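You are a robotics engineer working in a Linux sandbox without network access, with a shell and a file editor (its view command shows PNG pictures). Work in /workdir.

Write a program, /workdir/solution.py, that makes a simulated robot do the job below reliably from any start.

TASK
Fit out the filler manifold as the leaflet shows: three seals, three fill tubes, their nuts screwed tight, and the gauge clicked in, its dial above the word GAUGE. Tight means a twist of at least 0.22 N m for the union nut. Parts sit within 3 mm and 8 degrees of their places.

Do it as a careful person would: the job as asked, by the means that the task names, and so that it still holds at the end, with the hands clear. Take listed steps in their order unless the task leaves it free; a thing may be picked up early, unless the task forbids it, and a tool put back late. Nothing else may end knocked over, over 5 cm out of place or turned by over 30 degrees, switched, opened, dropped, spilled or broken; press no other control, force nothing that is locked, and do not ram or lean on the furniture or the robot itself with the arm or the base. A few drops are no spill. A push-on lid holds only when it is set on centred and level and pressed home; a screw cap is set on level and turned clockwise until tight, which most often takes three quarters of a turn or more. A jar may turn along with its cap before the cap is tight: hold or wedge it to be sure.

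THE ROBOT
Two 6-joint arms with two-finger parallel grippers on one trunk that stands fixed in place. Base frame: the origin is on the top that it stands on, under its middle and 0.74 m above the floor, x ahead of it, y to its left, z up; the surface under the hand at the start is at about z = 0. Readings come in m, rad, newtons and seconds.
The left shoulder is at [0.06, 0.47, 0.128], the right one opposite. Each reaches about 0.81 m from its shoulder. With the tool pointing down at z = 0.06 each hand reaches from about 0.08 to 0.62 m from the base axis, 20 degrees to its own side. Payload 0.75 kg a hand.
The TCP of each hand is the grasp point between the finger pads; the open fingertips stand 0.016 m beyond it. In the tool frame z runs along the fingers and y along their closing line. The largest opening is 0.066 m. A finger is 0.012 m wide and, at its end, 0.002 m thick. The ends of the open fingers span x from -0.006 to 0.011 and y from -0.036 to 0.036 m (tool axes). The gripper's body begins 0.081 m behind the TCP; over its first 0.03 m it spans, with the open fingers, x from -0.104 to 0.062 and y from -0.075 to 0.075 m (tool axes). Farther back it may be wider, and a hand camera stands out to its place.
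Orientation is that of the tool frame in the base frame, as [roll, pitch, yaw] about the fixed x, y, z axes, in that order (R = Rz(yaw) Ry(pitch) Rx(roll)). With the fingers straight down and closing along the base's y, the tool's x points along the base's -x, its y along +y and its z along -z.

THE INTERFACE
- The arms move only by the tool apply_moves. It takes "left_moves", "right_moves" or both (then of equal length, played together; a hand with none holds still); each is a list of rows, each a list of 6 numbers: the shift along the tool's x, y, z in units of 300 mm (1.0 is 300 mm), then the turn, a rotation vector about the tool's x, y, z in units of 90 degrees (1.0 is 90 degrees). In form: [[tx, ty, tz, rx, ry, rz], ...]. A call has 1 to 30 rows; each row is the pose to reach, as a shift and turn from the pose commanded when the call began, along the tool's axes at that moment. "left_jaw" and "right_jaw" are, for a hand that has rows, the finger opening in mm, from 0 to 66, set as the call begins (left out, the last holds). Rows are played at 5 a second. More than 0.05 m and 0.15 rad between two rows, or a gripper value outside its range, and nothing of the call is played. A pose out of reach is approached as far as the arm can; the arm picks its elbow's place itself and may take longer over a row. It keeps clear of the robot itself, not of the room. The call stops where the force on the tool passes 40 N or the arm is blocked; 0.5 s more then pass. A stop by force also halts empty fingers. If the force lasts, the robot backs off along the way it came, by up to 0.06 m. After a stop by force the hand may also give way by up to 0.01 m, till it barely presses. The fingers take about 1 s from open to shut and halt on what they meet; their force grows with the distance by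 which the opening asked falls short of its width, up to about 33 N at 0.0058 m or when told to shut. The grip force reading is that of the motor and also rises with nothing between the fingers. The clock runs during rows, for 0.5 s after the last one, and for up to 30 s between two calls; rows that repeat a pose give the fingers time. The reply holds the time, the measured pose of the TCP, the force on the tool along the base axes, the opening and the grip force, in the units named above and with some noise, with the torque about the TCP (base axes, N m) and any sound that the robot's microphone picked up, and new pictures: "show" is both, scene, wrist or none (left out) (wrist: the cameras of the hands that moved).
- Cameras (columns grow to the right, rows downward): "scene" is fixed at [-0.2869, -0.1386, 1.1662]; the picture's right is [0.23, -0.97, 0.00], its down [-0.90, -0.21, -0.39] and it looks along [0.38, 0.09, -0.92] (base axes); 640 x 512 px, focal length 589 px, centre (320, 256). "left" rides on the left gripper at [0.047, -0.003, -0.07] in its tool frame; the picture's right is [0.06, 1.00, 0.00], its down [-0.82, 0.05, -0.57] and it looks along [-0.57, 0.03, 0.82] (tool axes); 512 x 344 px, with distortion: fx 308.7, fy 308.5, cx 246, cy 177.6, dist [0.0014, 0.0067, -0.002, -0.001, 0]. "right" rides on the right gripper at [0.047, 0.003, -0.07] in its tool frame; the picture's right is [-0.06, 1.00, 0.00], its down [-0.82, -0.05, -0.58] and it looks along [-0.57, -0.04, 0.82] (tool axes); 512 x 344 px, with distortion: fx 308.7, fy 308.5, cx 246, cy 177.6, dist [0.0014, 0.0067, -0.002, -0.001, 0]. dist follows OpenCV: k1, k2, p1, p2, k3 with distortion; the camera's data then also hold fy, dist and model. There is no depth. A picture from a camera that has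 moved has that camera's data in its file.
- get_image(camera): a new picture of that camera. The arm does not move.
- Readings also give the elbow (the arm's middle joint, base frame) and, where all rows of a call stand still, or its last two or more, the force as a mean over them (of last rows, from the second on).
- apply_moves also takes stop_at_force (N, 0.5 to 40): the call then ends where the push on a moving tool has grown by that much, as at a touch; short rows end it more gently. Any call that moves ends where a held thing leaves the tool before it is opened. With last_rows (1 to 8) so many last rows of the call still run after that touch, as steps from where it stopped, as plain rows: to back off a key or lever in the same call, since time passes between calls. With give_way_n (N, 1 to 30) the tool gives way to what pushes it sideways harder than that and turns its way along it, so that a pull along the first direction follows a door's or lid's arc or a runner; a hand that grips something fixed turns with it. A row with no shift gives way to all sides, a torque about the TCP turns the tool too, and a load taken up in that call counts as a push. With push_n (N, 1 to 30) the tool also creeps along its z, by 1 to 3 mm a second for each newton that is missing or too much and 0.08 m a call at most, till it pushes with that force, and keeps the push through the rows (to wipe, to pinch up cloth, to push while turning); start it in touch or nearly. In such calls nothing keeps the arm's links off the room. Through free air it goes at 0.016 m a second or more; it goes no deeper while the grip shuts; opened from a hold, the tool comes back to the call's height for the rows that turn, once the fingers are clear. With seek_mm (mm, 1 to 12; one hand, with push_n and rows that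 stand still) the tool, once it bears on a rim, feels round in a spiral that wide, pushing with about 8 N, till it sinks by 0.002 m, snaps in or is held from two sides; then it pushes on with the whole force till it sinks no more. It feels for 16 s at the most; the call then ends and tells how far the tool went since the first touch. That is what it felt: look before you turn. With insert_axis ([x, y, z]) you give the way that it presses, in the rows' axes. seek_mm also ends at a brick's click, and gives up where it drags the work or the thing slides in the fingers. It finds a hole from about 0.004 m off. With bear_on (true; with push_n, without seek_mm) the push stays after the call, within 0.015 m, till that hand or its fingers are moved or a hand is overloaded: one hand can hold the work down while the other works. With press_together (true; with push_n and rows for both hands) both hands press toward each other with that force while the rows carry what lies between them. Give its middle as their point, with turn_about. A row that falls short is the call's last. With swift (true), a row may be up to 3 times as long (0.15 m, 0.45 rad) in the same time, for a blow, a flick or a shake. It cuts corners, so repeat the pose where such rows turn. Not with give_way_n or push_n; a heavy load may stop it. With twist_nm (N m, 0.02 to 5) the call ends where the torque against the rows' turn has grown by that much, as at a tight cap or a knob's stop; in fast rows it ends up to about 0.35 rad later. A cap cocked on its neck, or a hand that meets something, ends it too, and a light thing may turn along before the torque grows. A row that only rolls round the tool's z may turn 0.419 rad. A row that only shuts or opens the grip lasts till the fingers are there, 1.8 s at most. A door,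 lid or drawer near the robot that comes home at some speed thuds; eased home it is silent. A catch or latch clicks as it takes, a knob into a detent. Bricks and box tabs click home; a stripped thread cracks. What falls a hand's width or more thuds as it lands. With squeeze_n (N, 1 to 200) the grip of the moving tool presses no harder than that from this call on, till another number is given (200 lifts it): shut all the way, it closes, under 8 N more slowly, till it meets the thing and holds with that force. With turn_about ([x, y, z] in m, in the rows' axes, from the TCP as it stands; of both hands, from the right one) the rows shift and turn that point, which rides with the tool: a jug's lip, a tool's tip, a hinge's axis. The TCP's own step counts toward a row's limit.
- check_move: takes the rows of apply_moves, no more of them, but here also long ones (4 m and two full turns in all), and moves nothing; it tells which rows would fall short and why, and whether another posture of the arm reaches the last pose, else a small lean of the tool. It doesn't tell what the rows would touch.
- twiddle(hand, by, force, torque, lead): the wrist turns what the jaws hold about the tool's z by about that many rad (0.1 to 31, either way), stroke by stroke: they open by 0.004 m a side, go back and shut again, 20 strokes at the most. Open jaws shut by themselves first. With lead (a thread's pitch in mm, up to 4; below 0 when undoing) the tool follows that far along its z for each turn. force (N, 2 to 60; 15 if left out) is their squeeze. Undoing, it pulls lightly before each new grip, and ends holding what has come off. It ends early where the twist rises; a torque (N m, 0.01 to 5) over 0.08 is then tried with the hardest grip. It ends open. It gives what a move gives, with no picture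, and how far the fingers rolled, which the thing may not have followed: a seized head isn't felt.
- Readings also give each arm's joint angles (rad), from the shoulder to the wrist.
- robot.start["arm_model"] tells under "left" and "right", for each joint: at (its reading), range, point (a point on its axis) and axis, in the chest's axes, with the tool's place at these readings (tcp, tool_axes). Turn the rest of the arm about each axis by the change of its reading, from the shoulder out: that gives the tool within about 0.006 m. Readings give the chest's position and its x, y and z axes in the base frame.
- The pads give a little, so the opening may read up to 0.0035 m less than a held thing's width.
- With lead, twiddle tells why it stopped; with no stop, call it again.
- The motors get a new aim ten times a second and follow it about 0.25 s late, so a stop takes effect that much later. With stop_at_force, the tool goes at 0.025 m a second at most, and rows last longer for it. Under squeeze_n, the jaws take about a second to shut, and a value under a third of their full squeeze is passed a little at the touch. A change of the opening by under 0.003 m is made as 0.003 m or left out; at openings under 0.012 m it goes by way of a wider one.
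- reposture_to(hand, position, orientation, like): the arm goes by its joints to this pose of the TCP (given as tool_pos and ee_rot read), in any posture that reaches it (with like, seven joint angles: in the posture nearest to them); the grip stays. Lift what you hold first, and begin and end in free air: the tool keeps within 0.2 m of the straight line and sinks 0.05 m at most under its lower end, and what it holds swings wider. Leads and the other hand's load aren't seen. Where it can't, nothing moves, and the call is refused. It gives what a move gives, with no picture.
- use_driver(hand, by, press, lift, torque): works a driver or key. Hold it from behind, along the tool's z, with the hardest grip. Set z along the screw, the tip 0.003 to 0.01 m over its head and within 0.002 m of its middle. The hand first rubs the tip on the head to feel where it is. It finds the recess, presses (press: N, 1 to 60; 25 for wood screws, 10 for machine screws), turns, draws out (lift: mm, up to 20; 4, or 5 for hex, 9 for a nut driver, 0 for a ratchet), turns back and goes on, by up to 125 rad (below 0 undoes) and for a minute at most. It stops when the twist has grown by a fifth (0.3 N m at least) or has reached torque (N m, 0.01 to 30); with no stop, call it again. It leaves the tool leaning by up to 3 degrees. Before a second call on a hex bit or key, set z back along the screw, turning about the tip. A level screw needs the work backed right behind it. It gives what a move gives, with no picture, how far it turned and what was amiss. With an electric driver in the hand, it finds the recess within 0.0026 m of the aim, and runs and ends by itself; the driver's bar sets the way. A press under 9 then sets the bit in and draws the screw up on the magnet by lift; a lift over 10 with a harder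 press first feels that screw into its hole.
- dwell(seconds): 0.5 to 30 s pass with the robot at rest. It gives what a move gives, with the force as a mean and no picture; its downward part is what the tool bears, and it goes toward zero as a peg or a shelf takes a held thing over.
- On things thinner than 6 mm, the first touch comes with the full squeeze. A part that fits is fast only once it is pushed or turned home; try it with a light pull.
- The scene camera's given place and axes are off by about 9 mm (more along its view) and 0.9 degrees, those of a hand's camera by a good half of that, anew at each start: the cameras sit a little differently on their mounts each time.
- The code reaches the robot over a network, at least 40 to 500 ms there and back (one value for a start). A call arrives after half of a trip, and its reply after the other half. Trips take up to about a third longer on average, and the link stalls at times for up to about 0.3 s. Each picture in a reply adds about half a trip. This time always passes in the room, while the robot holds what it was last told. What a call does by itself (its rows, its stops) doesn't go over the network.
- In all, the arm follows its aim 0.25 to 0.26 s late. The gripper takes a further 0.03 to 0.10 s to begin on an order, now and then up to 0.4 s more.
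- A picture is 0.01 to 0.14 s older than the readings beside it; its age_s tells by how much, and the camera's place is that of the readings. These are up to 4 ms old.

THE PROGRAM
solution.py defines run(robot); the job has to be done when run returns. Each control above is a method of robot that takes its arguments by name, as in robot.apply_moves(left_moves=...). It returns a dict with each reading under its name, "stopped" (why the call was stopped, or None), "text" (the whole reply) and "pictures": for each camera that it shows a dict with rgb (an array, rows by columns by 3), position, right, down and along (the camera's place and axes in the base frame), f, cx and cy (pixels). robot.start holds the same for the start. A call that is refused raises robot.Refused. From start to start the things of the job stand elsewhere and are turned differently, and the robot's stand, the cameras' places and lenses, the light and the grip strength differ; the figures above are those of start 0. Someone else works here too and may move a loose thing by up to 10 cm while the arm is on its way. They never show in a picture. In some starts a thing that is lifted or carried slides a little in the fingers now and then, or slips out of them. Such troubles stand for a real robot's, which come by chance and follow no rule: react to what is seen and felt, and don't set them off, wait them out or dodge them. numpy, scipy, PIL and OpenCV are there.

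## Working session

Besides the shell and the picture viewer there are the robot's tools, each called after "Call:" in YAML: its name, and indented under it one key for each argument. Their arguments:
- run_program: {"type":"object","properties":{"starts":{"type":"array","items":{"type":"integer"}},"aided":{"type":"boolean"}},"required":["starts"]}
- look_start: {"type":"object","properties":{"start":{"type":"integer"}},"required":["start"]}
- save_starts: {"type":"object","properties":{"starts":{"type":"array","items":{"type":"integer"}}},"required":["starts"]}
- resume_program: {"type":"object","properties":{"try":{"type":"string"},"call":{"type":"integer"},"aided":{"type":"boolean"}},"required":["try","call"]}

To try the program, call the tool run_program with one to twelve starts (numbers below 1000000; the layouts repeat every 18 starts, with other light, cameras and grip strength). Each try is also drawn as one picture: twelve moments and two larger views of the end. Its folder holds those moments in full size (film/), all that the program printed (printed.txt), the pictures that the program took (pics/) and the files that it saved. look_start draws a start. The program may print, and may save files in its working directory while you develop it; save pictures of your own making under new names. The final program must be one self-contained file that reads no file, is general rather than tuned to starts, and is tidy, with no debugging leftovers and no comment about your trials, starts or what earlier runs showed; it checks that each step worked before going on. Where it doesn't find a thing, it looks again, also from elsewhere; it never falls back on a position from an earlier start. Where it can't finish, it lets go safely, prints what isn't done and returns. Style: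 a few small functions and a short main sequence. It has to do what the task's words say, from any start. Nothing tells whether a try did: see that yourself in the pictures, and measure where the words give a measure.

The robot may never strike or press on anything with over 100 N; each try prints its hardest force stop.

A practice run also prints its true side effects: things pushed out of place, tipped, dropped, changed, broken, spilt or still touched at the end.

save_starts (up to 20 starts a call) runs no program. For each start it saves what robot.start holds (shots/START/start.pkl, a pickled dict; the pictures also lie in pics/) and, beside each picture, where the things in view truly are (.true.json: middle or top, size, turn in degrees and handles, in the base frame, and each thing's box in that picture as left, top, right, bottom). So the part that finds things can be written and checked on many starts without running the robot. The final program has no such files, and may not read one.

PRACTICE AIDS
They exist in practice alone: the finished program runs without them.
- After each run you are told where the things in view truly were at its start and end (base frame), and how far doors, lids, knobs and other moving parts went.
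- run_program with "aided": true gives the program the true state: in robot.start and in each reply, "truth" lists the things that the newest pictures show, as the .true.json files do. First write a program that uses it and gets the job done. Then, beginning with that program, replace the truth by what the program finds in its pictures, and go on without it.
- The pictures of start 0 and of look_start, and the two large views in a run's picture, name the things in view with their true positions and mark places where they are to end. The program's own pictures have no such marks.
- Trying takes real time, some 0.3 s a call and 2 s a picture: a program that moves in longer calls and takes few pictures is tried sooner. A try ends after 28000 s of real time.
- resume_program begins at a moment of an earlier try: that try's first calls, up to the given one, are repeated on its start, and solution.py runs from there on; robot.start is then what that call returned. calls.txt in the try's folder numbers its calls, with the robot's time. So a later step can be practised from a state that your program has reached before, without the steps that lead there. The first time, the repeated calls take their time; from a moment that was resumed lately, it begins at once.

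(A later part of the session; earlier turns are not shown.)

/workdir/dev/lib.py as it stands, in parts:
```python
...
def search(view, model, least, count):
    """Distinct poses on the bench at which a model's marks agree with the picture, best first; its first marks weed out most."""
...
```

Call:
run_program:
  starts: [90,91,92,93,95,96,97,98,100,101]
  aided: true

```text
start 90: the program ran to its end; ended at 1449 s after 654 calls; force stops 0; side effects: none; picture: runs/038_start90/film.png
truly, at the start (base frame, m): tube seal middle [0.374, -0.033, 0.005], turned 160.0 degrees; fill tube middle [0.135, 0.26, 0.089], turned -90.0 degrees; tube seal middle [0.085, -0.097, 0.005], turned 148.0 degrees; fill tube middle [0.2, 0.26, 0.089], turned -90.0 degrees; tube seal middle [0.102, -0.197, 0.005], turned 59.0 degrees; fill tube middle [0.265, 0.26, 0.089], turned -90.0 degrees; union nut middle [0.091, -0.31, 0.012], turned -39.0 degrees; union nut middle [0.201, -0.285, 0.012], turned -139.0 degrees; union nut middle [0.015, -0.246, 0.012], turned 47.0 degrees; pressure gauge middle [0.275, -0.48, 0.012], turned 135.0 degrees; leaflet middle [0.462, -0.394, 0.133], turned -89.0 degrees
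truly, at the end (base frame, m): tube seal middle [0.376, -0.033, 0.005], turned -174.0 degrees; fill tube middle [0.135, 0.26, 0.089], turned -90.0 degrees; tube seal middle [0.084, -0.099, 0.005], turned 74.0 degrees; tube seal middle [0.102, -0.197, 0.005], turned 59.0 degrees; fill tube middle [0.265, 0.26, 0.089], turned -90.0 degrees; union nut middle [0.091, -0.31, 0.012], turned -39.0 degrees; union nut middle [0.201, -0.285, 0.012], turned -139.0 degrees; union nut middle [0.015, -0.246, 0.012], turned 47.0 degrees; pressure gauge middle [0.275, -0.48, 0.012], turned 135.0 degrees; leaflet middle [0.462, -0.394, 0.133], turned -89.0 degrees

start 91: the program ran to its end; ended at 1330 s after 613 calls; force stops 0; side effects: none; picture: runs/038_start91/film.png
truly, at the start (base frame, m): tube seal middle [0.011, 0.093, 0.005], turned -125.0 degrees; fill tube middle [0.135, 0.26, 0.089], turned -90.0 degrees; tube seal middle [0.059, 0.063, 0.005], turned 86.0 degrees; fill tube middle [0.2, 0.26, 0.089], turned -90.0 degrees; tube seal middle [0.296, 0.189, 0.005], turned -47.0 degrees; fill tube middle [0.265, 0.26, 0.089], turned -90.0 degrees; union nut middle [0.246, -0.269, 0.012], turned -145.0 degrees; union nut middle [0.139, -0.018, 0.012], turned -118.0 degrees; union nut middle [0.037, -0.169, 0.012], turned 139.0 degrees; pressure gauge middle [0.323, -0.131, 0.012], turned -63.0 degrees; leaflet middle [0.514, -0.374, 0.133], turned -89.0 degrees
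truly, at the end (base frame, m): tube seal middle [0.21, -0.084, 0.153], turned -125.0 degrees; tube seal middle [0.058, 0.062, 0.005], turned 76.0 degrees; fill tube middle [0.2, 0.26, 0.089], turned -90.0 degrees; tube seal middle [0.21, -0.011, 0.153], turned -75.0 degrees; fill tube middle [0.265, 0.26, 0.089], turned -90.0 degrees; union nut middle [0.246, -0.269, 0.012], turned -145.0 degrees; union nut middle [0.139, -0.018, 0.012], turned -118.0 degrees; union nut middle [0.037, -0.169, 0.012], turned 139.0 degrees; pressure gauge middle [0.323, -0.131, 0.012], turned -63.0 degrees; leaflet middle [0.514, -0.374, 0.133], turned -89.0 degrees

start 92: the program ran to its end; ended at 1623 s after 713 calls; force stops 0; side effects: none; picture: runs/038_start92/film.png
truly, at the start (base frame, m): tube seal middle [0.081, 0.121, 0.005], turned -116.0 degrees; fill tube middle [0.135, 0.26, 0.089], turned -90.0 degrees; tube seal middle [0.38, 0.16, 0.005], turned -41.0 degrees; fill tube middle [0.2, 0.26, 0.089], turned -90.0 degrees; tube seal middle [0.012, 0.136, 0.005], turned -128.0 degrees; fill tube middle [0.265, 0.26, 0.089], turned -90.0 degrees; union nut middle [0.335, -0.156, 0.012], turned 70.0 degrees; union nut middle [0.36, 0.032, 0.012], turned -130.0 degrees; union nut middle [-0.001, -0.309, 0.012], turned -171.0 degrees; pressure gauge middle [0.111, -0.147, 0.012], turned -55.0 degrees; leaflet middle [0.489, -0.379, 0.133], turned -87.0 degrees
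truly, at the end (base frame, m): tube seal middle [0.12, 0.071, 0.005], turned 175.0 degrees; fill tube middle [0.135, 0.26, 0.089], turned -90.0 degrees; tube seal middle [0.371, 0.147, 0.005], turned -64.0 degrees; fill tube middle [0.2, 0.26, 0.089], turned -90.0 degrees; tube seal middle [0.012, 0.136, 0.005], turned -128.0 degrees; fill tube middle [0.265, 0.26, 0.089], turned -90.0 degrees; union nut middle [0.335, -0.156, 0.012], turned 70.0 degrees; union nut middle [0.36, 0.032, 0.012], turned -130.0 degrees; union nut middle [-0.001, -0.309, 0.012], turned -171.0 degrees; pressure gauge middle [0.111, -0.147, 0.012], turned -55.0 degrees; leaflet middle [0.489, -0.379, 0.133], turned -87.0 degrees

start 93: the program ran to its end; ended at 1357 s after 678 calls; force stops 0; side effects: none; picture: runs/038_start93/film.png
truly, at the start (base frame, m): tube seal middle [0.107, -0.157, 0.005], turned 21.0 degrees; fill tube middle [0.135, 0.21, 0.089], turned -90.0 degrees; tube seal middle [0.345, -0.229, 0.005], turned -107.0 degrees; fill tube middle [0.2, 0.21, 0.089], turned -90.0 degrees; tube seal middle [0.316, -0.184, 0.005], turned -174.0 degrees; fill tube middle [0.265, 0.21, 0.089], turned -90.0 degrees; union nut middle [0.097, -0.326, 0.012], turned 42.0 degrees; union nut middle [0.23, -0.323, 0.012], turned -173.0 degrees; union nut middle [0.024, -0.185, 0.012], turned -65.0 degrees; pressure gauge middle [0.307, -0.47, 0.018], turned 96.0 degrees; leaflet middle [0.499, -0.355, 0.133], turned -88.0 degrees
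truly, at the end (base frame, m): tube seal middle [0.107, -0.157, 0.005], turned 21.0 degrees; fill tube middle [0.135, 0.21, 0.089], turned -90.0 degrees; tube seal middle [0.344, -0.232, 0.005], turned -113.0 degrees; fill tube middle [0.2, 0.21, 0.089], turned -90.0 degrees; tube seal middle [0.315, -0.185, 0.005], turned -125.0 degrees; fill tube middle [0.265, 0.21, 0.089], turned -90.0 degrees; union nut middle [0.097, -0.326, 0.012], turned 42.0 degrees; union nut middle [0.23, -0.323, 0.012], turned -173.0 degrees; union nut middle [0.024, -0.185, 0.012], turned -65.0 degrees; leaflet middle [0.499, -0.355, 0.133], turned -88.0 degrees

start 95: the program ran to its end; ended at 48 s after 14 calls; force stops 0; side effects: none; picture: runs/038_start95/film.png
truly, at the start (base frame, m): tube seal middle [0.174, 0.348, 0.005], turned -164.0 degrees; fill tube middle [0.085, 0.21, 0.089], turned -90.0 degrees; tube seal middle [0.28, 0.066, 0.005], turned 155.0 degrees; fill tube middle [0.15, 0.21, 0.089], turned -90.0 degrees; tube seal middle [0.141, -0.354, 0.005], turned 21.0 degrees; fill tube middle [0.215, 0.21, 0.089], turned -90.0 degrees; union nut middle [0.234, -0.298, 0.012], turned -96.0 degrees; union nut middle [-0.039, -0.264, 0.012], turned -86.0 degrees; union nut middle [0.351, -0.114, 0.012], turned 110.0 degrees; pressure gauge middle [0.037, -0.254, 0.012], turned -176.0 degrees; leaflet middle [0.423, -0.48, 0.133], turned -88.0 degrees
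truly, at the end (base frame, m): tube seal middle [0.174, 0.348, 0.005], turned -164.0 degrees; fill tube middle [0.085, 0.21, 0.089], turned -90.0 degrees; tube seal middle [0.28, 0.066, 0.005], turned 155.0 degrees; fill tube middle [0.15, 0.21, 0.089], turned -90.0 degrees; tube seal middle [0.141, -0.354, 0.005], turned 21.0 degrees; fill tube middle [0.215, 0.21, 0.089], turned -90.0 degrees; union nut middle [0.234, -0.298, 0.012], turned -96.0 degrees; union nut middle [-0.039, -0.264, 0.012], turned -86.0 degrees; union nut middle [0.351, -0.114, 0.012], turned 110.0 degrees; pressure gauge middle [0.037, -0.254, 0.012], turned -176.0 degrees; leaflet middle [0.423, -0.48, 0.133], turned -88.0 degrees
 in find_manifold
    raise Trouble(f'the {arm.name} hand camera did not find the manifold')
<run_path>.Trouble: the left hand camera did not find the manifold

start 96: the program ran to its end; ended at 1467 s after 701 calls; force stops 0; side effects: none; picture: runs/038_start96/film.png
truly, at the start (base frame, m): tube seal middle [0.225, 0.19, 0.005], turned 20.0 degrees; fill tube middle [0.135, 0.26, 0.089], turned -90.0 degrees; tube seal middle [0.093, -0.041, 0.005], turned 106.0 degrees; fill tube middle [0.2, 0.26, 0.089], turned -90.0 degrees; tube seal middle [0.1, -0.223, 0.005], turned -170.0 degrees; fill tube middle [0.265, 0.26, 0.089], turned -90.0 degrees; union nut middle [0.081, -0.141, 0.012], turned 62.0 degrees; union nut middle [0.327, 0.054, 0.012], turned 61.0 degrees; union nut middle [0.33, -0.3, 0.012], turned -10.0 degrees; pressure gauge middle [0.285, -0.208, 0.015], turned -58.0 degrees; leaflet middle [0.508, -0.386, 0.133], turned -88.0 degrees
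truly, at the end (base frame, m): fill tube middle [0.135, 0.26, 0.089], turned -90.0 degrees; tube seal middle [0.092, -0.043, 0.005], turned 176.0 degrees; fill tube middle [0.2, 0.26, 0.089], turned -90.0 degrees; tube seal middle [0.099, -0.223, 0.005], turned -145.0 degrees; fill tube middle [0.265, 0.26, 0.089], turned -90.0 degrees; union nut middle [0.081, -0.141, 0.012], turned 62.0 degrees; union nut middle [0.327, 0.054, 0.012], turned 61.0 degrees; union nut middle [0.33, -0.3, 0.012], turned -10.0 degrees; pressure gauge middle [0.285, -0.208, 0.015], turned -58.0 degrees; leaflet middle [0.508, -0.386, 0.133], turned -88.0 degrees

start 97: the program ran to its end; ended at 1356 s after 644 calls; force stops 0; side effects: none; picture: runs/038_start97/film.png
truly, at the start (base frame, m): tube seal middle [0.385, 0.088, 0.005], turned 171.0 degrees; fill tube middle [0.135, 0.26, 0.089], turned -90.0 degrees; tube seal middle [0.104, -0.196, 0.005], turned 41.0 degrees; fill tube middle [0.2, 0.26, 0.089], turned -90.0 degrees; tube seal middle [0.37, 0.036, 0.005], turned 127.0 degrees; fill tube middle [0.265, 0.26, 0.089], turned -90.0 degrees; union nut middle [0.083, -0.134, 0.012], turned 59.0 degrees; union nut middle [0.339, -0.131, 0.012], turned -138.0 degrees; union nut middle [0.025, -0.265, 0.012], turned -154.0 degrees; pressure gauge middle [0.338, -0.318, 0.012], turned -121.0 degrees; leaflet middle [0.511, -0.381, 0.133], turned -86.0 degrees
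truly, at the end (base frame, m): tube seal middle [0.387, 0.082, 0.005], turned 175.0 degrees; fill tube middle [0.135, 0.26, 0.089], turned -90.0 degrees; tube seal middle [0.103, -0.197, 0.005], turned -17.0 degrees; fill tube middle [0.2, 0.26, 0.089], turned -90.0 degrees; tube seal middle [0.371, 0.033, 0.005], turned 145.0 degrees; fill tube middle [0.265, 0.26, 0.089], turned -90.0 degrees; union nut middle [0.083, -0.134, 0.012], turned 59.0 degrees; union nut middle [0.339, -0.131, 0.012], turned -138.0 degrees; union nut middle [0.025, -0.265, 0.012], turned -154.0 degrees; pressure gauge middle [0.338, -0.318, 0.012], turned -121.0 degrees; leaflet middle [0.511, -0.381, 0.133], turned -86.0 degrees

start 98: the program ran to its end; ended at 1484 s after 666 calls; force stops 0; side effects: none; picture: runs/038_start98/film.png
truly, at the start (base frame, m): tube seal middle [0.311, 0.097, 0.005], turned -148.0 degrees; fill tube middle [0.135, 0.26, 0.089], turned -90.0 degrees; tube seal middle [0.381, 0.287, 0.005], turned 87.0 degrees; fill tube middle [0.2, 0.26, 0.089], turned -90.0 degrees; tube seal middle [0.11, -0.081, 0.005], turned -112.0 degrees; fill tube middle [0.265, 0.26, 0.089], turned -90.0 degrees; union nut middle [0.094, -0.169, 0.012], turned 89.0 degrees; union nut middle [0.378, -0.056, 0.012], turned 133.0 degrees; union nut middle [0.03, -0.284, 0.012], turned 62.0 degrees; pressure gauge middle [0.24, -0.473, 0.012], turned -173.0 degrees; leaflet middle [0.507, -0.332, 0.133], turned -87.0 degrees
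truly, at the end (base frame, m): tube seal middle [0.312, 0.097, 0.005], turned -72.0 degrees; fill tube middle [0.135, 0.26, 0.089], turned -90.0 degrees; fill tube middle [0.2, 0.26, 0.089], turned -90.0 degrees; tube seal middle [0.109, -0.081, 0.005], turned 114.0 degrees; fill tube middle [0.265, 0.26, 0.089], turned -90.0 degrees; union nut middle [0.094, -0.169, 0.012], turned 89.0 degrees; union nut middle [0.378, -0.056, 0.012], turned 133.0 degrees; union nut middle [0.03, -0.284, 0.012], turned 62.0 degrees; pressure gauge middle [0.24, -0.473, 0.012], turned -173.0 degrees; leaflet middle [0.507, -0.332, 0.133], turned -87.0 degrees

start 100: the program ran to its end; ended at 1429 s after 682 calls; force stops 0; side effects: none; picture: runs/038_start100/film.png
truly, at the start (base frame, m): tube seal middle [0.362, -0.129, 0.005], turned 23.0 degrees; fill tube middle [0.135, 0.26, 0.089], turned -90.0 degrees; tube seal middle [0.167, -0.254, 0.005], turned -2.0 degrees; fill tube middle [0.2, 0.26, 0.089], turned -90.0 degrees; tube seal middle [0.351, -0.075, 0.005], turned 74.0 degrees; fill tube middle [0.265, 0.26, 0.089], turned -90.0 degrees; union nut middle [0.311, 0.095, 0.012], turned -83.0 degrees; union nut middle [0.257, -0.291, 0.012], turned -41.0 degrees; union nut middle [0.044, -0.238, 0.012], turned 175.0 degrees; pressure gauge middle [0.352, -0.243, 0.012], turned -58.0 degrees; leaflet middle [0.51, -0.39, 0.133], turned -92.0 degrees
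truly, at the end (base frame, m): fill tube middle [0.135, 0.26, 0.089], turned -90.0 degrees; tube seal middle [0.167, -0.254, 0.005], turned -2.0 degrees; fill tube middle [0.2, 0.26, 0.089], turned -90.0 degrees; tube seal middle [0.353, -0.075, 0.005], turned -95.0 degrees; fill tube middle [0.265, 0.26, 0.089], turned -90.0 degrees; union nut middle [0.311, 0.095, 0.012], turned -83.0 degrees; union nut middle [0.044, -0.238, 0.012], turned 175.0 degrees; leaflet middle [0.51, -0.39, 0.133], turned -92.0 degrees

start 101: the program ran to its end; ended at 1558 s after 671 calls; force stops 0; side effects: none; picture: runs/038_start101/film.png
truly, at the start (base frame, m): tube seal middle [0.347, 0.102, 0.005], turned -58.0 degrees; fill tube middle [0.135, 0.26, 0.089], turned -90.0 degrees; tube seal middle [0.038, -0.31, 0.005], turned 170.0 degrees; fill tube middle [0.2, 0.26, 0.089], turned -90.0 degrees; tube seal middle [0.095, -0.17, 0.005], turned -84.0 degrees; fill tube middle [0.265, 0.26, 0.089], turned -90.0 degrees; union nut middle [0.344, -0.059, 0.012], turned 91.0 degrees; union nut middle [0.102, 0.018, 0.012], turned 67.0 degrees; union nut middle [0.249, -0.272, 0.012], turned -7.0 degrees; pressure gauge middle [0.403, -0.074, 0.012], turned 96.0 degrees; leaflet middle [0.513, -0.373, 0.133], turned -91.0 degrees
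truly, at the end (base frame, m): tube seal middle [0.35, 0.101, 0.005], turned -31.0 degrees; fill tube middle [0.135, 0.26, 0.089], turned -90.0 degrees; tube seal middle [0.038, -0.31, 0.005], turned 170.0 degrees; fill tube middle [0.2, 0.26, 0.089], turned -90.0 degrees; tube seal middle [0.094, -0.17, 0.005], turned -46.0 degrees; fill tube middle [0.265, 0.26, 0.089], turned -90.0 degrees; union nut middle [0.344, -0.059, 0.012], turned 91.0 degrees; union nut middle [0.102, 0.018, 0.012], turned 67.0 degrees; union nut middle [0.249, -0.272, 0.012], turned -7.0 degrees; pressure gauge middle [0.403, -0.074, 0.012], turned 96.0 degrees; leaflet middle [0.513, -0.373, 0.133], turned -91.0 degrees
```

```bash
cd /workdir; ls runs | tail -15; grep -h RESULT runs/038_*/notes.txt | head -5; grep -h RESULT runs/038_*/notes.txt | wc -l; grep -H TROUBLE runs/038_*/notes.txt | cut -c1-200; cat dev/seal.py
```

```text
037_start90
037_start91
037_start92
037_start93
037_start94
038_start100
038_start101
038_start90
038_start91
038_start92
038_start93
038_start95
038_start96
038_start97
038_start98
[67] RESULT A True ([0.211, 0.065, 0.153], 0, 94.0)
[111] RESULT B True ([0.21, -0.01, 0.153], 0, 18.0)
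[151] RESULT C True ([0.21, -0.085, 0.153], 0, 7.0)
[186] RESULT D False ([0.21, 0.064, 0.155], 9, 17.0)
[222] RESULT A True ([0.21, -0.011, 0.153], 0, 19.0)
139
runs/038_start100/notes.txt:[228] TROUBLE back the fingers missed the seal
runs/038_start100/notes.txt:[423] TROUBLE back the fingers missed the seal
runs/038_start100/notes.txt:[507] TROUBLE back the seal slipped out
runs/038_start100/notes.txt:[588] TROUBLE back the fingers missed the seal
runs/038_start101/notes.txt:[229] TROUBLE back the fingers missed the seal
runs/038_start90/notes.txt:[322] TROUBLE back the seal slipped out
runs/038_start90/notes.txt:[331] TROUBLE back the fingers missed the seal
runs/038_start91/notes.txt:[150] TROUBLE back the fingers missed the seal
runs/038_start91/notes.txt:[162] TROUBLE back the fingers missed the seal
runs/038_start91/notes.txt:[208] TROUBLE back the fingers missed the seal
runs/038_start91/notes.txt:[253] TROUBLE back the fingers missed the seal
runs/038_start91/notes.txt:[337] TROUBLE back the fingers missed the seal
runs/038_start91/notes.txt:[382] TROUBLE back the fingers missed the seal
runs/038_start91/notes.txt:[391] TROUBLE back the fingers missed the seal
runs/038_start91/notes.txt:[400] TROUBLE back the fingers missed the seal
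runs/038_start91/notes.txt:[432] TROUBLE back the fingers missed the seal
runs/038_start91/notes.txt:[440] TROUBLE back the fingers missed the seal
runs/038_start91/notes.txt:[453] TROUBLE back the fingers missed the seal
runs/038_start91/notes.txt:[500] TROUBLE the fingers missed the seal
runs/038_start91/notes.txt:[559] TROUBLE the fingers missed the seal
runs/038_start91/notes.txt:[570] TROUBLE the fingers missed the seal
runs/038_start92/notes.txt:[113] TROUBLE back the fingers missed the seal
runs/038_start92/notes.txt:[126] TROUBLE back the fingers missed the seal
runs/038_start92/notes.txt:[249] TROUBLE back the fingers missed the seal
runs/038_start92/notes.txt:[300] TROUBLE back the fingers missed the seal
runs/038_start92/notes.txt:[389] TROUBLE back the left arm was held up: stopped in row 12 (left hand): the held thing left the tool; the commanded pose is now the measured one
runs/038_start92/notes.txt:[429] TROUBLE back the right arm was held up: stopped in row 12 (right hand): the held thing left the tool; the commanded pose is now the measured one
runs/038_start93/notes.txt:[72] TROUBLE back the fingers missed the seal
runs/038_start93/notes.txt:[188] TROUBLE back the fingers missed the seal
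runs/038_start93/notes.txt:[309] TROUBLE back the fingers missed the seal
runs/038_start93/notes.txt:[386] TROUBLE back the fingers missed the seal
runs/038_start93/notes.txt:[434] TROUBLE back the fingers missed the seal
runs/038_start96/notes.txt:[221] TROUBLE the left arm was held up: stopped in row 3 (left hand): the held thing left the tool; the commanded pose is now the measured one
runs/038_start96/notes.txt:[301] TROUBLE back the left arm was held up: stopped in row 3 (left hand): the held thing left the tool; the commanded pose is now the measured one
runs/038_start96/notes.txt:[586] TROUBLE back the fingers missed the seal
runs/038_start96/notes.txt:[596] TROUBLE back the fingers missed the seal
runs/038_start96/notes.txt:[642] TROUBLE back the fingers missed the seal
runs/038_start97/notes.txt:[177] TROUBLE the left arm was held up: stopped in row 3 (left hand): the held thing left the tool; the commanded pose is now the measured one
runs/038_start97/notes.txt:[317] TROUBLE back the fingers missed the seal
runs/038_start97/notes.txt:[437] TROUBLE back the fingers missed the seal
runs/038_start97/notes.txt:[446] TROUBLE back the fingers missed the seal
runs/038_start97/notes.txt:[627] TROUBLE back the fingers missed the seal
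runs/038_start98/notes.txt:[109] TROUBLE back the fingers missed the seal
runs/038_start98/notes.txt:[117] TROUBLE back the fingers missed the seal
runs/038_start98/notes.txt:[261] TROUBLE back the fingers missed the seal
runs/038_start98/notes.txt:[347] TROUBLE back the fingers missed the seal
runs/038_start98/notes.txt:[573] TROUBLE back the fingers missed the seal
MODE=[0]
def set_in(self, seat, goal):
    arm = self.arm; mode = MODE[0] if seat.landmark else 'A'
    a = RANDOM.uniform(0, 7); off = 0.8 * MM * np.array([np.cos(a), np.sin(a), 0]) * bool(seat.landmark)
    put = pose(off) @ self.aim(seat, goal)
    tip = apply(self.held, self.hold.tip[None])[0]
    arm.glide(raised(put, seat.depth + 8 * MM))
    arm.settle(raised(put, seat.depth + 3.5 * MM), tip, 0.6 * MM, 6)
    if mode in 'AC': arm.nudge(raised(put, -2 * MM), tip, push=2)
    if mode == 'B': sink(arm, put, tip, -1 * MM, (0.5, 1.5), step=2 * MM)
    if mode == 'C':
        for d in (X, Y, -X, -Y, 0 * X): arm.nudge(pose(1.5 * MM * d) @ raised(put, arm.miss(put, tip)[2]), tip, push=0.7)
    if mode == 'D': arm.nudge(raised(put, 2.5 * MM), tip)
    return put
Carry.set_in = set_in
@harness
def run(robot):
    station = Station(robot); get_ready(station)
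    for k in range(16):
        port = PORTS[k % 3]; MODE[0] = 'ABCD'[k % 4]
        try:
            seat = port_seat(station, port, -2 * MM, 0, 0.022)
            seals = spare(station, SEAL, port); homes = {id(s): s.pose for s in seals}
            seal, arm = bring(station, seals, SEAL_HOLD, seat)
            ok = seal_is_seated(station, arm, seal)
            note('RESULT', MODE[0], ok, true_of(seal))
            seal.pose = pose(seal.pose[:3, 3]); home = pose(homes[id(seal)][:3, 3] * [1, 1, 0])
            if home[0,3]**2 + home[1,3]**2 == 0 or distance(home[:3, 3] + 0.15 * Z, station.fixtures) < 0.02: continue
            for _ in range(3):
                try: carry(station, [seal], SEAL_ON_PORT_HOLD, Seat(home @ SPINS, 0, HOVER, None)); break
                except Trouble as t:
                    note('TROUBLE back', t); back_off(station)
                    if seal not in station.parts: break
        except Trouble as t: note('TROUBLE', t); back_off(station)
```

```bash
cd /workdir; cut -c1-260 runs/038_start95/notes.txt | head -40; ls runs/038_start95/pics; cat src/e_calib.py
```

```text
[6] eye left 0.9375 [ 8.84   1.55  -6.62   7.782 -1.587  8.234]
[6] sight left 0 0 None
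[7] sight left 0 0 None
[8] sight left 2 0.6435 [148.43  -36.436  -2.52   26.523  21.679 -26.595]
[11] sight left 2 0.4684 [154.53  -51.126   3.662   0.917 -33.382 -38.388]
[14] sight left 0 0 None
[14] Traceback (most recent call last):
  File "solution.py", line 1844, in run
    try: main(robot)
         ~~~~^^^^^^^
  File "solution.py", line 1890, in run
    station = Station(robot); get_ready(station)
                              ~~~~~~~~~^^^^^^^^^
  File "solution.py", line 1775, in get_ready
    calibrate(station, arm)
    ~~~~~~~~~^^^^^^^^^^^^^^
  File "solution.py", line 1022, in calibrate
    find_manifold(station, arm)
    ~~~~~~~~~~~~~^^^^^^^^^^^^^^
  File "solution.py", line 1009, in find_manifold
    raise Trouble(f'the {arm.name} hand camera did not find the manifold')
<run_path>.Trouble: the left hand camera did not find the manifold

[14] real 35.6727 cpu 1.3072
000_left.json
000_left.png
000_right.json
000_right.png
000_scene.json
000_scene.png
004_left.json
004_left.png
005_left.json
005_left.png
007_left.json
007_left.png
008_left.json
008_left.png
009_left.json
009_left.png
011_left.json
011_left.png
015_left.json
015_left.png
020_left.json
020_left.png
# ---------------------------------------------------------------- calibration

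class Station:
    """What is known of the bench: the two arms, where the fixtures stand and where the parts lie."""

    def __init__(self, robot):
        self.left, self.right = self.arms = Arm(robot, 'left'), Arm(robot, 'right')
        self.manifold = self.rack = self.stand = self.lost = None
        self.busy, self.mishaps = self.left, []
        self.fixtures = [box((-2000, 2000), (-2000, 2000), (0, 245)), box((480, 900), (-2000, 2000), (0, 2000))]
        self.parts = []

    def other(self, arm):
        return self.left if arm is self.right else self.right

    def solids(self, arm, but=None, other_arm=True):
        parts = [solid for part in self.parts if part is not but for solid in part.solids()]
        return ROBOT_SOLIDS + self.fixtures + parts + (self.other(arm).solids() if other_arm else [])

    def go(self, arm, q, **options):
        arm.travel(q, self.solids(arm), **options)

    def look(self, arm, q, **options):
        self.go(arm, q, rest=2, show='wrist', **options)
        return arm.view()

    def park(self, arm):
        rest = arm.joints(pose((0.27, 0.47 * arm.side, 0.34), tool_axes(np.pi, -0.1)))
        if norm(arm.q - rest) > 0.3:
            self.go(arm, rest)

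    def take_turn(self, arm):
        """Puts the other arm out of the way."""
        self.busy = arm
        self.park(self.other(arm))


def viewpoints(arm, solids, targets, ranges, yaws, pitches, margin=0.025):
    """Reachable, free joint readings at which the hand camera has a target just beyond the fingertips."""
    choice = grid(np.arange(len(targets)), ranges, yaws, pitches)
    axes = tool_axes(choice[:, 2], choice[:, 3])
    sight = np.array([0, 0, 0.035]) - arm.eye[:3, 3]
    spot = arm.eye[:3, 3] + choice[:, 1:2] * sight / norm(sight)
    q = arm.joints(pose(np.array(targets)[choice[:, 0].astype(int)] - np.einsum('nij,nj->ni', axes, spot), axes))
    q = q[arm.slack(q) > 0.04]
    return q[arm.clearance(q, solids) > margin]


def calibrate_eye(arm):
    """Finds where the hand camera sits relative to the fingers, from their outlines at several openings."""
    sights = []
    for opening in (0.044, 0.022, OPEN):
        arm.hold(6, jaw=opening, show='wrist')
        edges = finger_edges(arm.width)
        sights.append((View(arm.reply['pictures'][arm.name], arm.eye), lambda eye, edges=edges: edges))
    shifts = MM * grid(np.arange(-18, 19, 1.2), np.arange(-14, 15, 1.2), np.arange(-18, 19, 2.4))
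    support = sum(edge_support(view, model(None), pose(), pose(shifts)) for view, model in sights)
    fingers, share, _ = fit_edges(sights, pose(shifts[np.argmax(support)]), [0.01] * 3 + [0.005] * 3, (6, 4, 2.5))
    note('eye', arm.name, share, to_twist(fingers) / MM)
    if share > 0.5:
        arm.eye = inv(fingers) @ arm.eye
    return share > 0.5


def solve_errors(station):
    """Fits both arms' errors and the manifold's place to all sightings of it."""
    count = len(ERROR_SPREAD)

    def residuals(x):
        parts = [x[3:]]
        for arm, errors in zip(station.arms, x[3:].reshape(2, count) * ERROR_SPREAD):
            if arm.sightings:
                q, seen, weight = map(np.array, zip(*arm.sightings))
                twist = to_twist(inv(true_pose(q, arm.side, errors) @ arm.eye @ seen) @ flat_pose(*x[:3]))
                parts.append(np.einsum('nij,nj->ni', weight, twist).ravel())
        return np.concatenate(parts)

    x = np.r_[to_twist(station.manifold)[[0, 1, 5]], *[arm.errors / ERROR_SPREAD for arm in station.arms]]
    result = least_squares(residuals, x, loss='soft_l1', f_scale=3, x_scale='jac', max_nfev=25)
    station.manifold = flat_pose(*result.x[:3])
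    station.left.errors, station.right.errors = result.x[3:].reshape(2, count) * ERROR_SPREAD
    note('solve', result.x[:3], 'rms', np.sqrt(np.mean(result.fun[2 * count:] ** 2)), abs(result.fun[2 * count:]).max())


def match_manifold(view, guess, span):
    """Fits the manifold to a picture in which it may lie up to span radians off its guess."""
    edges = manifold_edges(view.eye_in(guess))
    steps = np.arange(-span, span + 1e-6, 0.009)
    turns = view.camera @ pose(axes=rot(grid(steps, steps, steps[::2]))) @ inv(view.camera)
    start = turns[np.argmax(edge_support(view, edges[::3], guess, turns @ guess))] @ guess
    spread = [0.03] * 3 + [0.1] * 3
    T = fit_edges([(view, manifold_edges)], start, spread, (12, 8, 5))[0]
    across = edges[np.abs(edges[:, 4]) < 0.9]
    slides = T @ pose(np.outer(np.arange(-0.05, 0.05, MM), Y))
    T, share, covariance = fit_edges([(view, manifold_edges)], slides[np.argmax(edge_support(view, across, T, slides))], spread, (6, 4, 2.5))
    return T, min(share, 0.1 + fit_edges([(view, lambda eye: across)], T, [1e-6] * 6, [2.5])[1]), covariance


def sight_manifold(station, arm, view):
    """Adds what this picture shows of the manifold to the calibration; says whether it showed it."""
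    fits = []
    if station.manifold is not None:
        fits.append(match_manifold(view, station.manifold, 0.12 if len(arm.sightings) < 4 else 0.036))
    if not arm.sightings:
        guesses = search(view, MANIFOLD, 0.6, 2)
        fits += [match_manifold(view, guess, 0.045) for guess in guesses]
    T, share, covariance = max(fits, key=lambda fit: fit[1], default=(None, 0, None))
    note('sight', arm.name, len(fits), share, None if T is None else to_twist(T) / MM)
    if share < 0.68 or np.sum(view.shows(apply(T, MANIFOLD_EDGES[:, :3]))) < 50:
        return False
    covariance = 4 * covariance + np.diag([0.25 * MM] * 3 + [0.06 * DEG] * 3) ** 2
    arm.sightings.append((arm.q, inv(view.camera) @ T, np.linalg.cholesky(inv(covariance)).T))
    arm.pictures.append(view.picture)
    if station.manifold is None:
        station.manifold = flat_pose(*to_twist(T)[[0, 1, 5]])
    solve_errors(station)
    return True


def find_manifold(station, arm):
    """Looks along the bench from above until the hand camera is calibrated and has seen the manifold."""
    eye_known = False
    for x, y, yaw in ((0.17, 0.05, 60), (0.08, 0.05, 70), (0.25, 0.1, 50), (0.15, -0.05, 80), (0.15, 0.15, 40)):
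        middle = (x, -0.03 + y * arm.side, 0.14) if station.manifold is None else station.manifold[:3, 3] + (x - 0.17, y * arm.side - 0.07, 0.14)
        options = viewpoints(arm, station.solids(arm), [middle], (0.33, 0.3), -arm.side * DEG * (yaw + np.array([0, 15, -15, 30, -30])), DEG * np.array([45, 35, 55]))
        if len(options):
            station.look(arm, options[0])
            eye_known = eye_known or calibrate_eye(arm)
            if eye_known and sight_manifold(station, arm, arm.view()):
                return
    raise Trouble(f'the {arm.name} hand camera did not find the manifold')


def error_slopes(arm, q):
    """How the tool's pose at q, in steps of what can be seen, changes with each of the arm's errors."""
    base = inv(arm.tool(q))
    slopes = [to_twist(base @ true_pose(q, arm.side, arm.errors + step)) / 0.01 for step in 0.01 * np.diag(ERROR_SPREAD)]
    return np.stack(slopes, -1) / np.repeat([0.3 * MM, 0.12 * DEG], 3)[:, None]


def calibrate(station, arm, wanted=11):
    """Views the manifold from the postures about which the arm's calibration is least sure."""
    station.take_turn(arm)
    find_manifold(station, arm)
    tried = [arm.q]
    while len(arm.sightings) < wanted and len(tried) < 2 * wanted:
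        floor = 235 if len(arm.sightings) < 4 else 180
        station.fixtures = placed(station.manifold, [box((-900, 900), (-900, 900), (0, floor)), box((170, 900), (-900, 900), (0, 270)), WALL])
        targets = apply(station.manifold, MM * grid([0], [-110, -40, 40], [137]))
        q = viewpoints(arm, station.solids(arm), targets, (0.17, 0.22, 0.3), np.arange(0, 360, 25) * DEG, np.array([-10, 5, 20, 40, 60]) * DEG)
        known = error_slopes(arm, np.array(tried)).reshape(-1, len(ERROR_SPREAD))
        slopes = error_slopes(arm, q)
        doubt = np.einsum('nij,jk,nik->n', slopes, inv(known.T @ known + np.eye(len(ERROR_SPREAD))), slopes)
        pull = 1.5 if len(arm.sightings) < 3 else 0.12
        best = q[np.argmax(np.log(doubt) - pull * norm(q - arm.q))]
        tried.append(best)
        with contextlib.suppress(Trouble):
            sight_manifold(station, arm, station.look(arm, best))
    if len(arm.sightings) < wanted - 3:
        raise Trouble(f'the {arm.name} arm could not be calibrated')
```

```bash
cd /workdir; python3 - <<'E'
import glob,re,collections
c=collections.defaultdict(lambda:[0,0,0])
for f in glob.glob('runs/038_*/notes.txt'):
    for l in open(f):
        m=re.search(r'RESULT (\w) (\w+) \(\[(.*?)\], (\d+)',l)
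        if m:
            z=float(m.group(3).split(',')[2]); tilt=int(m.group(4)); tilt=min(tilt,180-tilt)
            bad = tilt>2 or z>0.1535
            c[m.group(1)][0]+=1; c[m.group(1)][1]+=bad; c[m.group(1)][2]+= (m.group(2)=='True')==bad
            if (m.group(2)=='True')==bad: print(f,l.strip())
print(dict(c))
E
python3 - <<'E'
import sys; sys.path.insert(0,'/workdir/dev')
from PIL import Image
import numpy as np
ims=[Image.open(f'/workdir/runs/038_start95/pics/{n}.png').convert('RGB').resize((512,344)) for n in ('000_scene','008_left','009_left','011_left','015_left','020_left')]
W=Image.new('RGB',(512*3,344*2))
for i,m in enumerate(ims): W.paste(m,(512*(i%3),344*(i//3)))
W.save('/workdir/v/m.png')
E
```

```text
{'A': [35, 4, 0], 'B': [35, 2, 0], 'C': [34, 2, 0], 'D': [35, 6, 0]}
```

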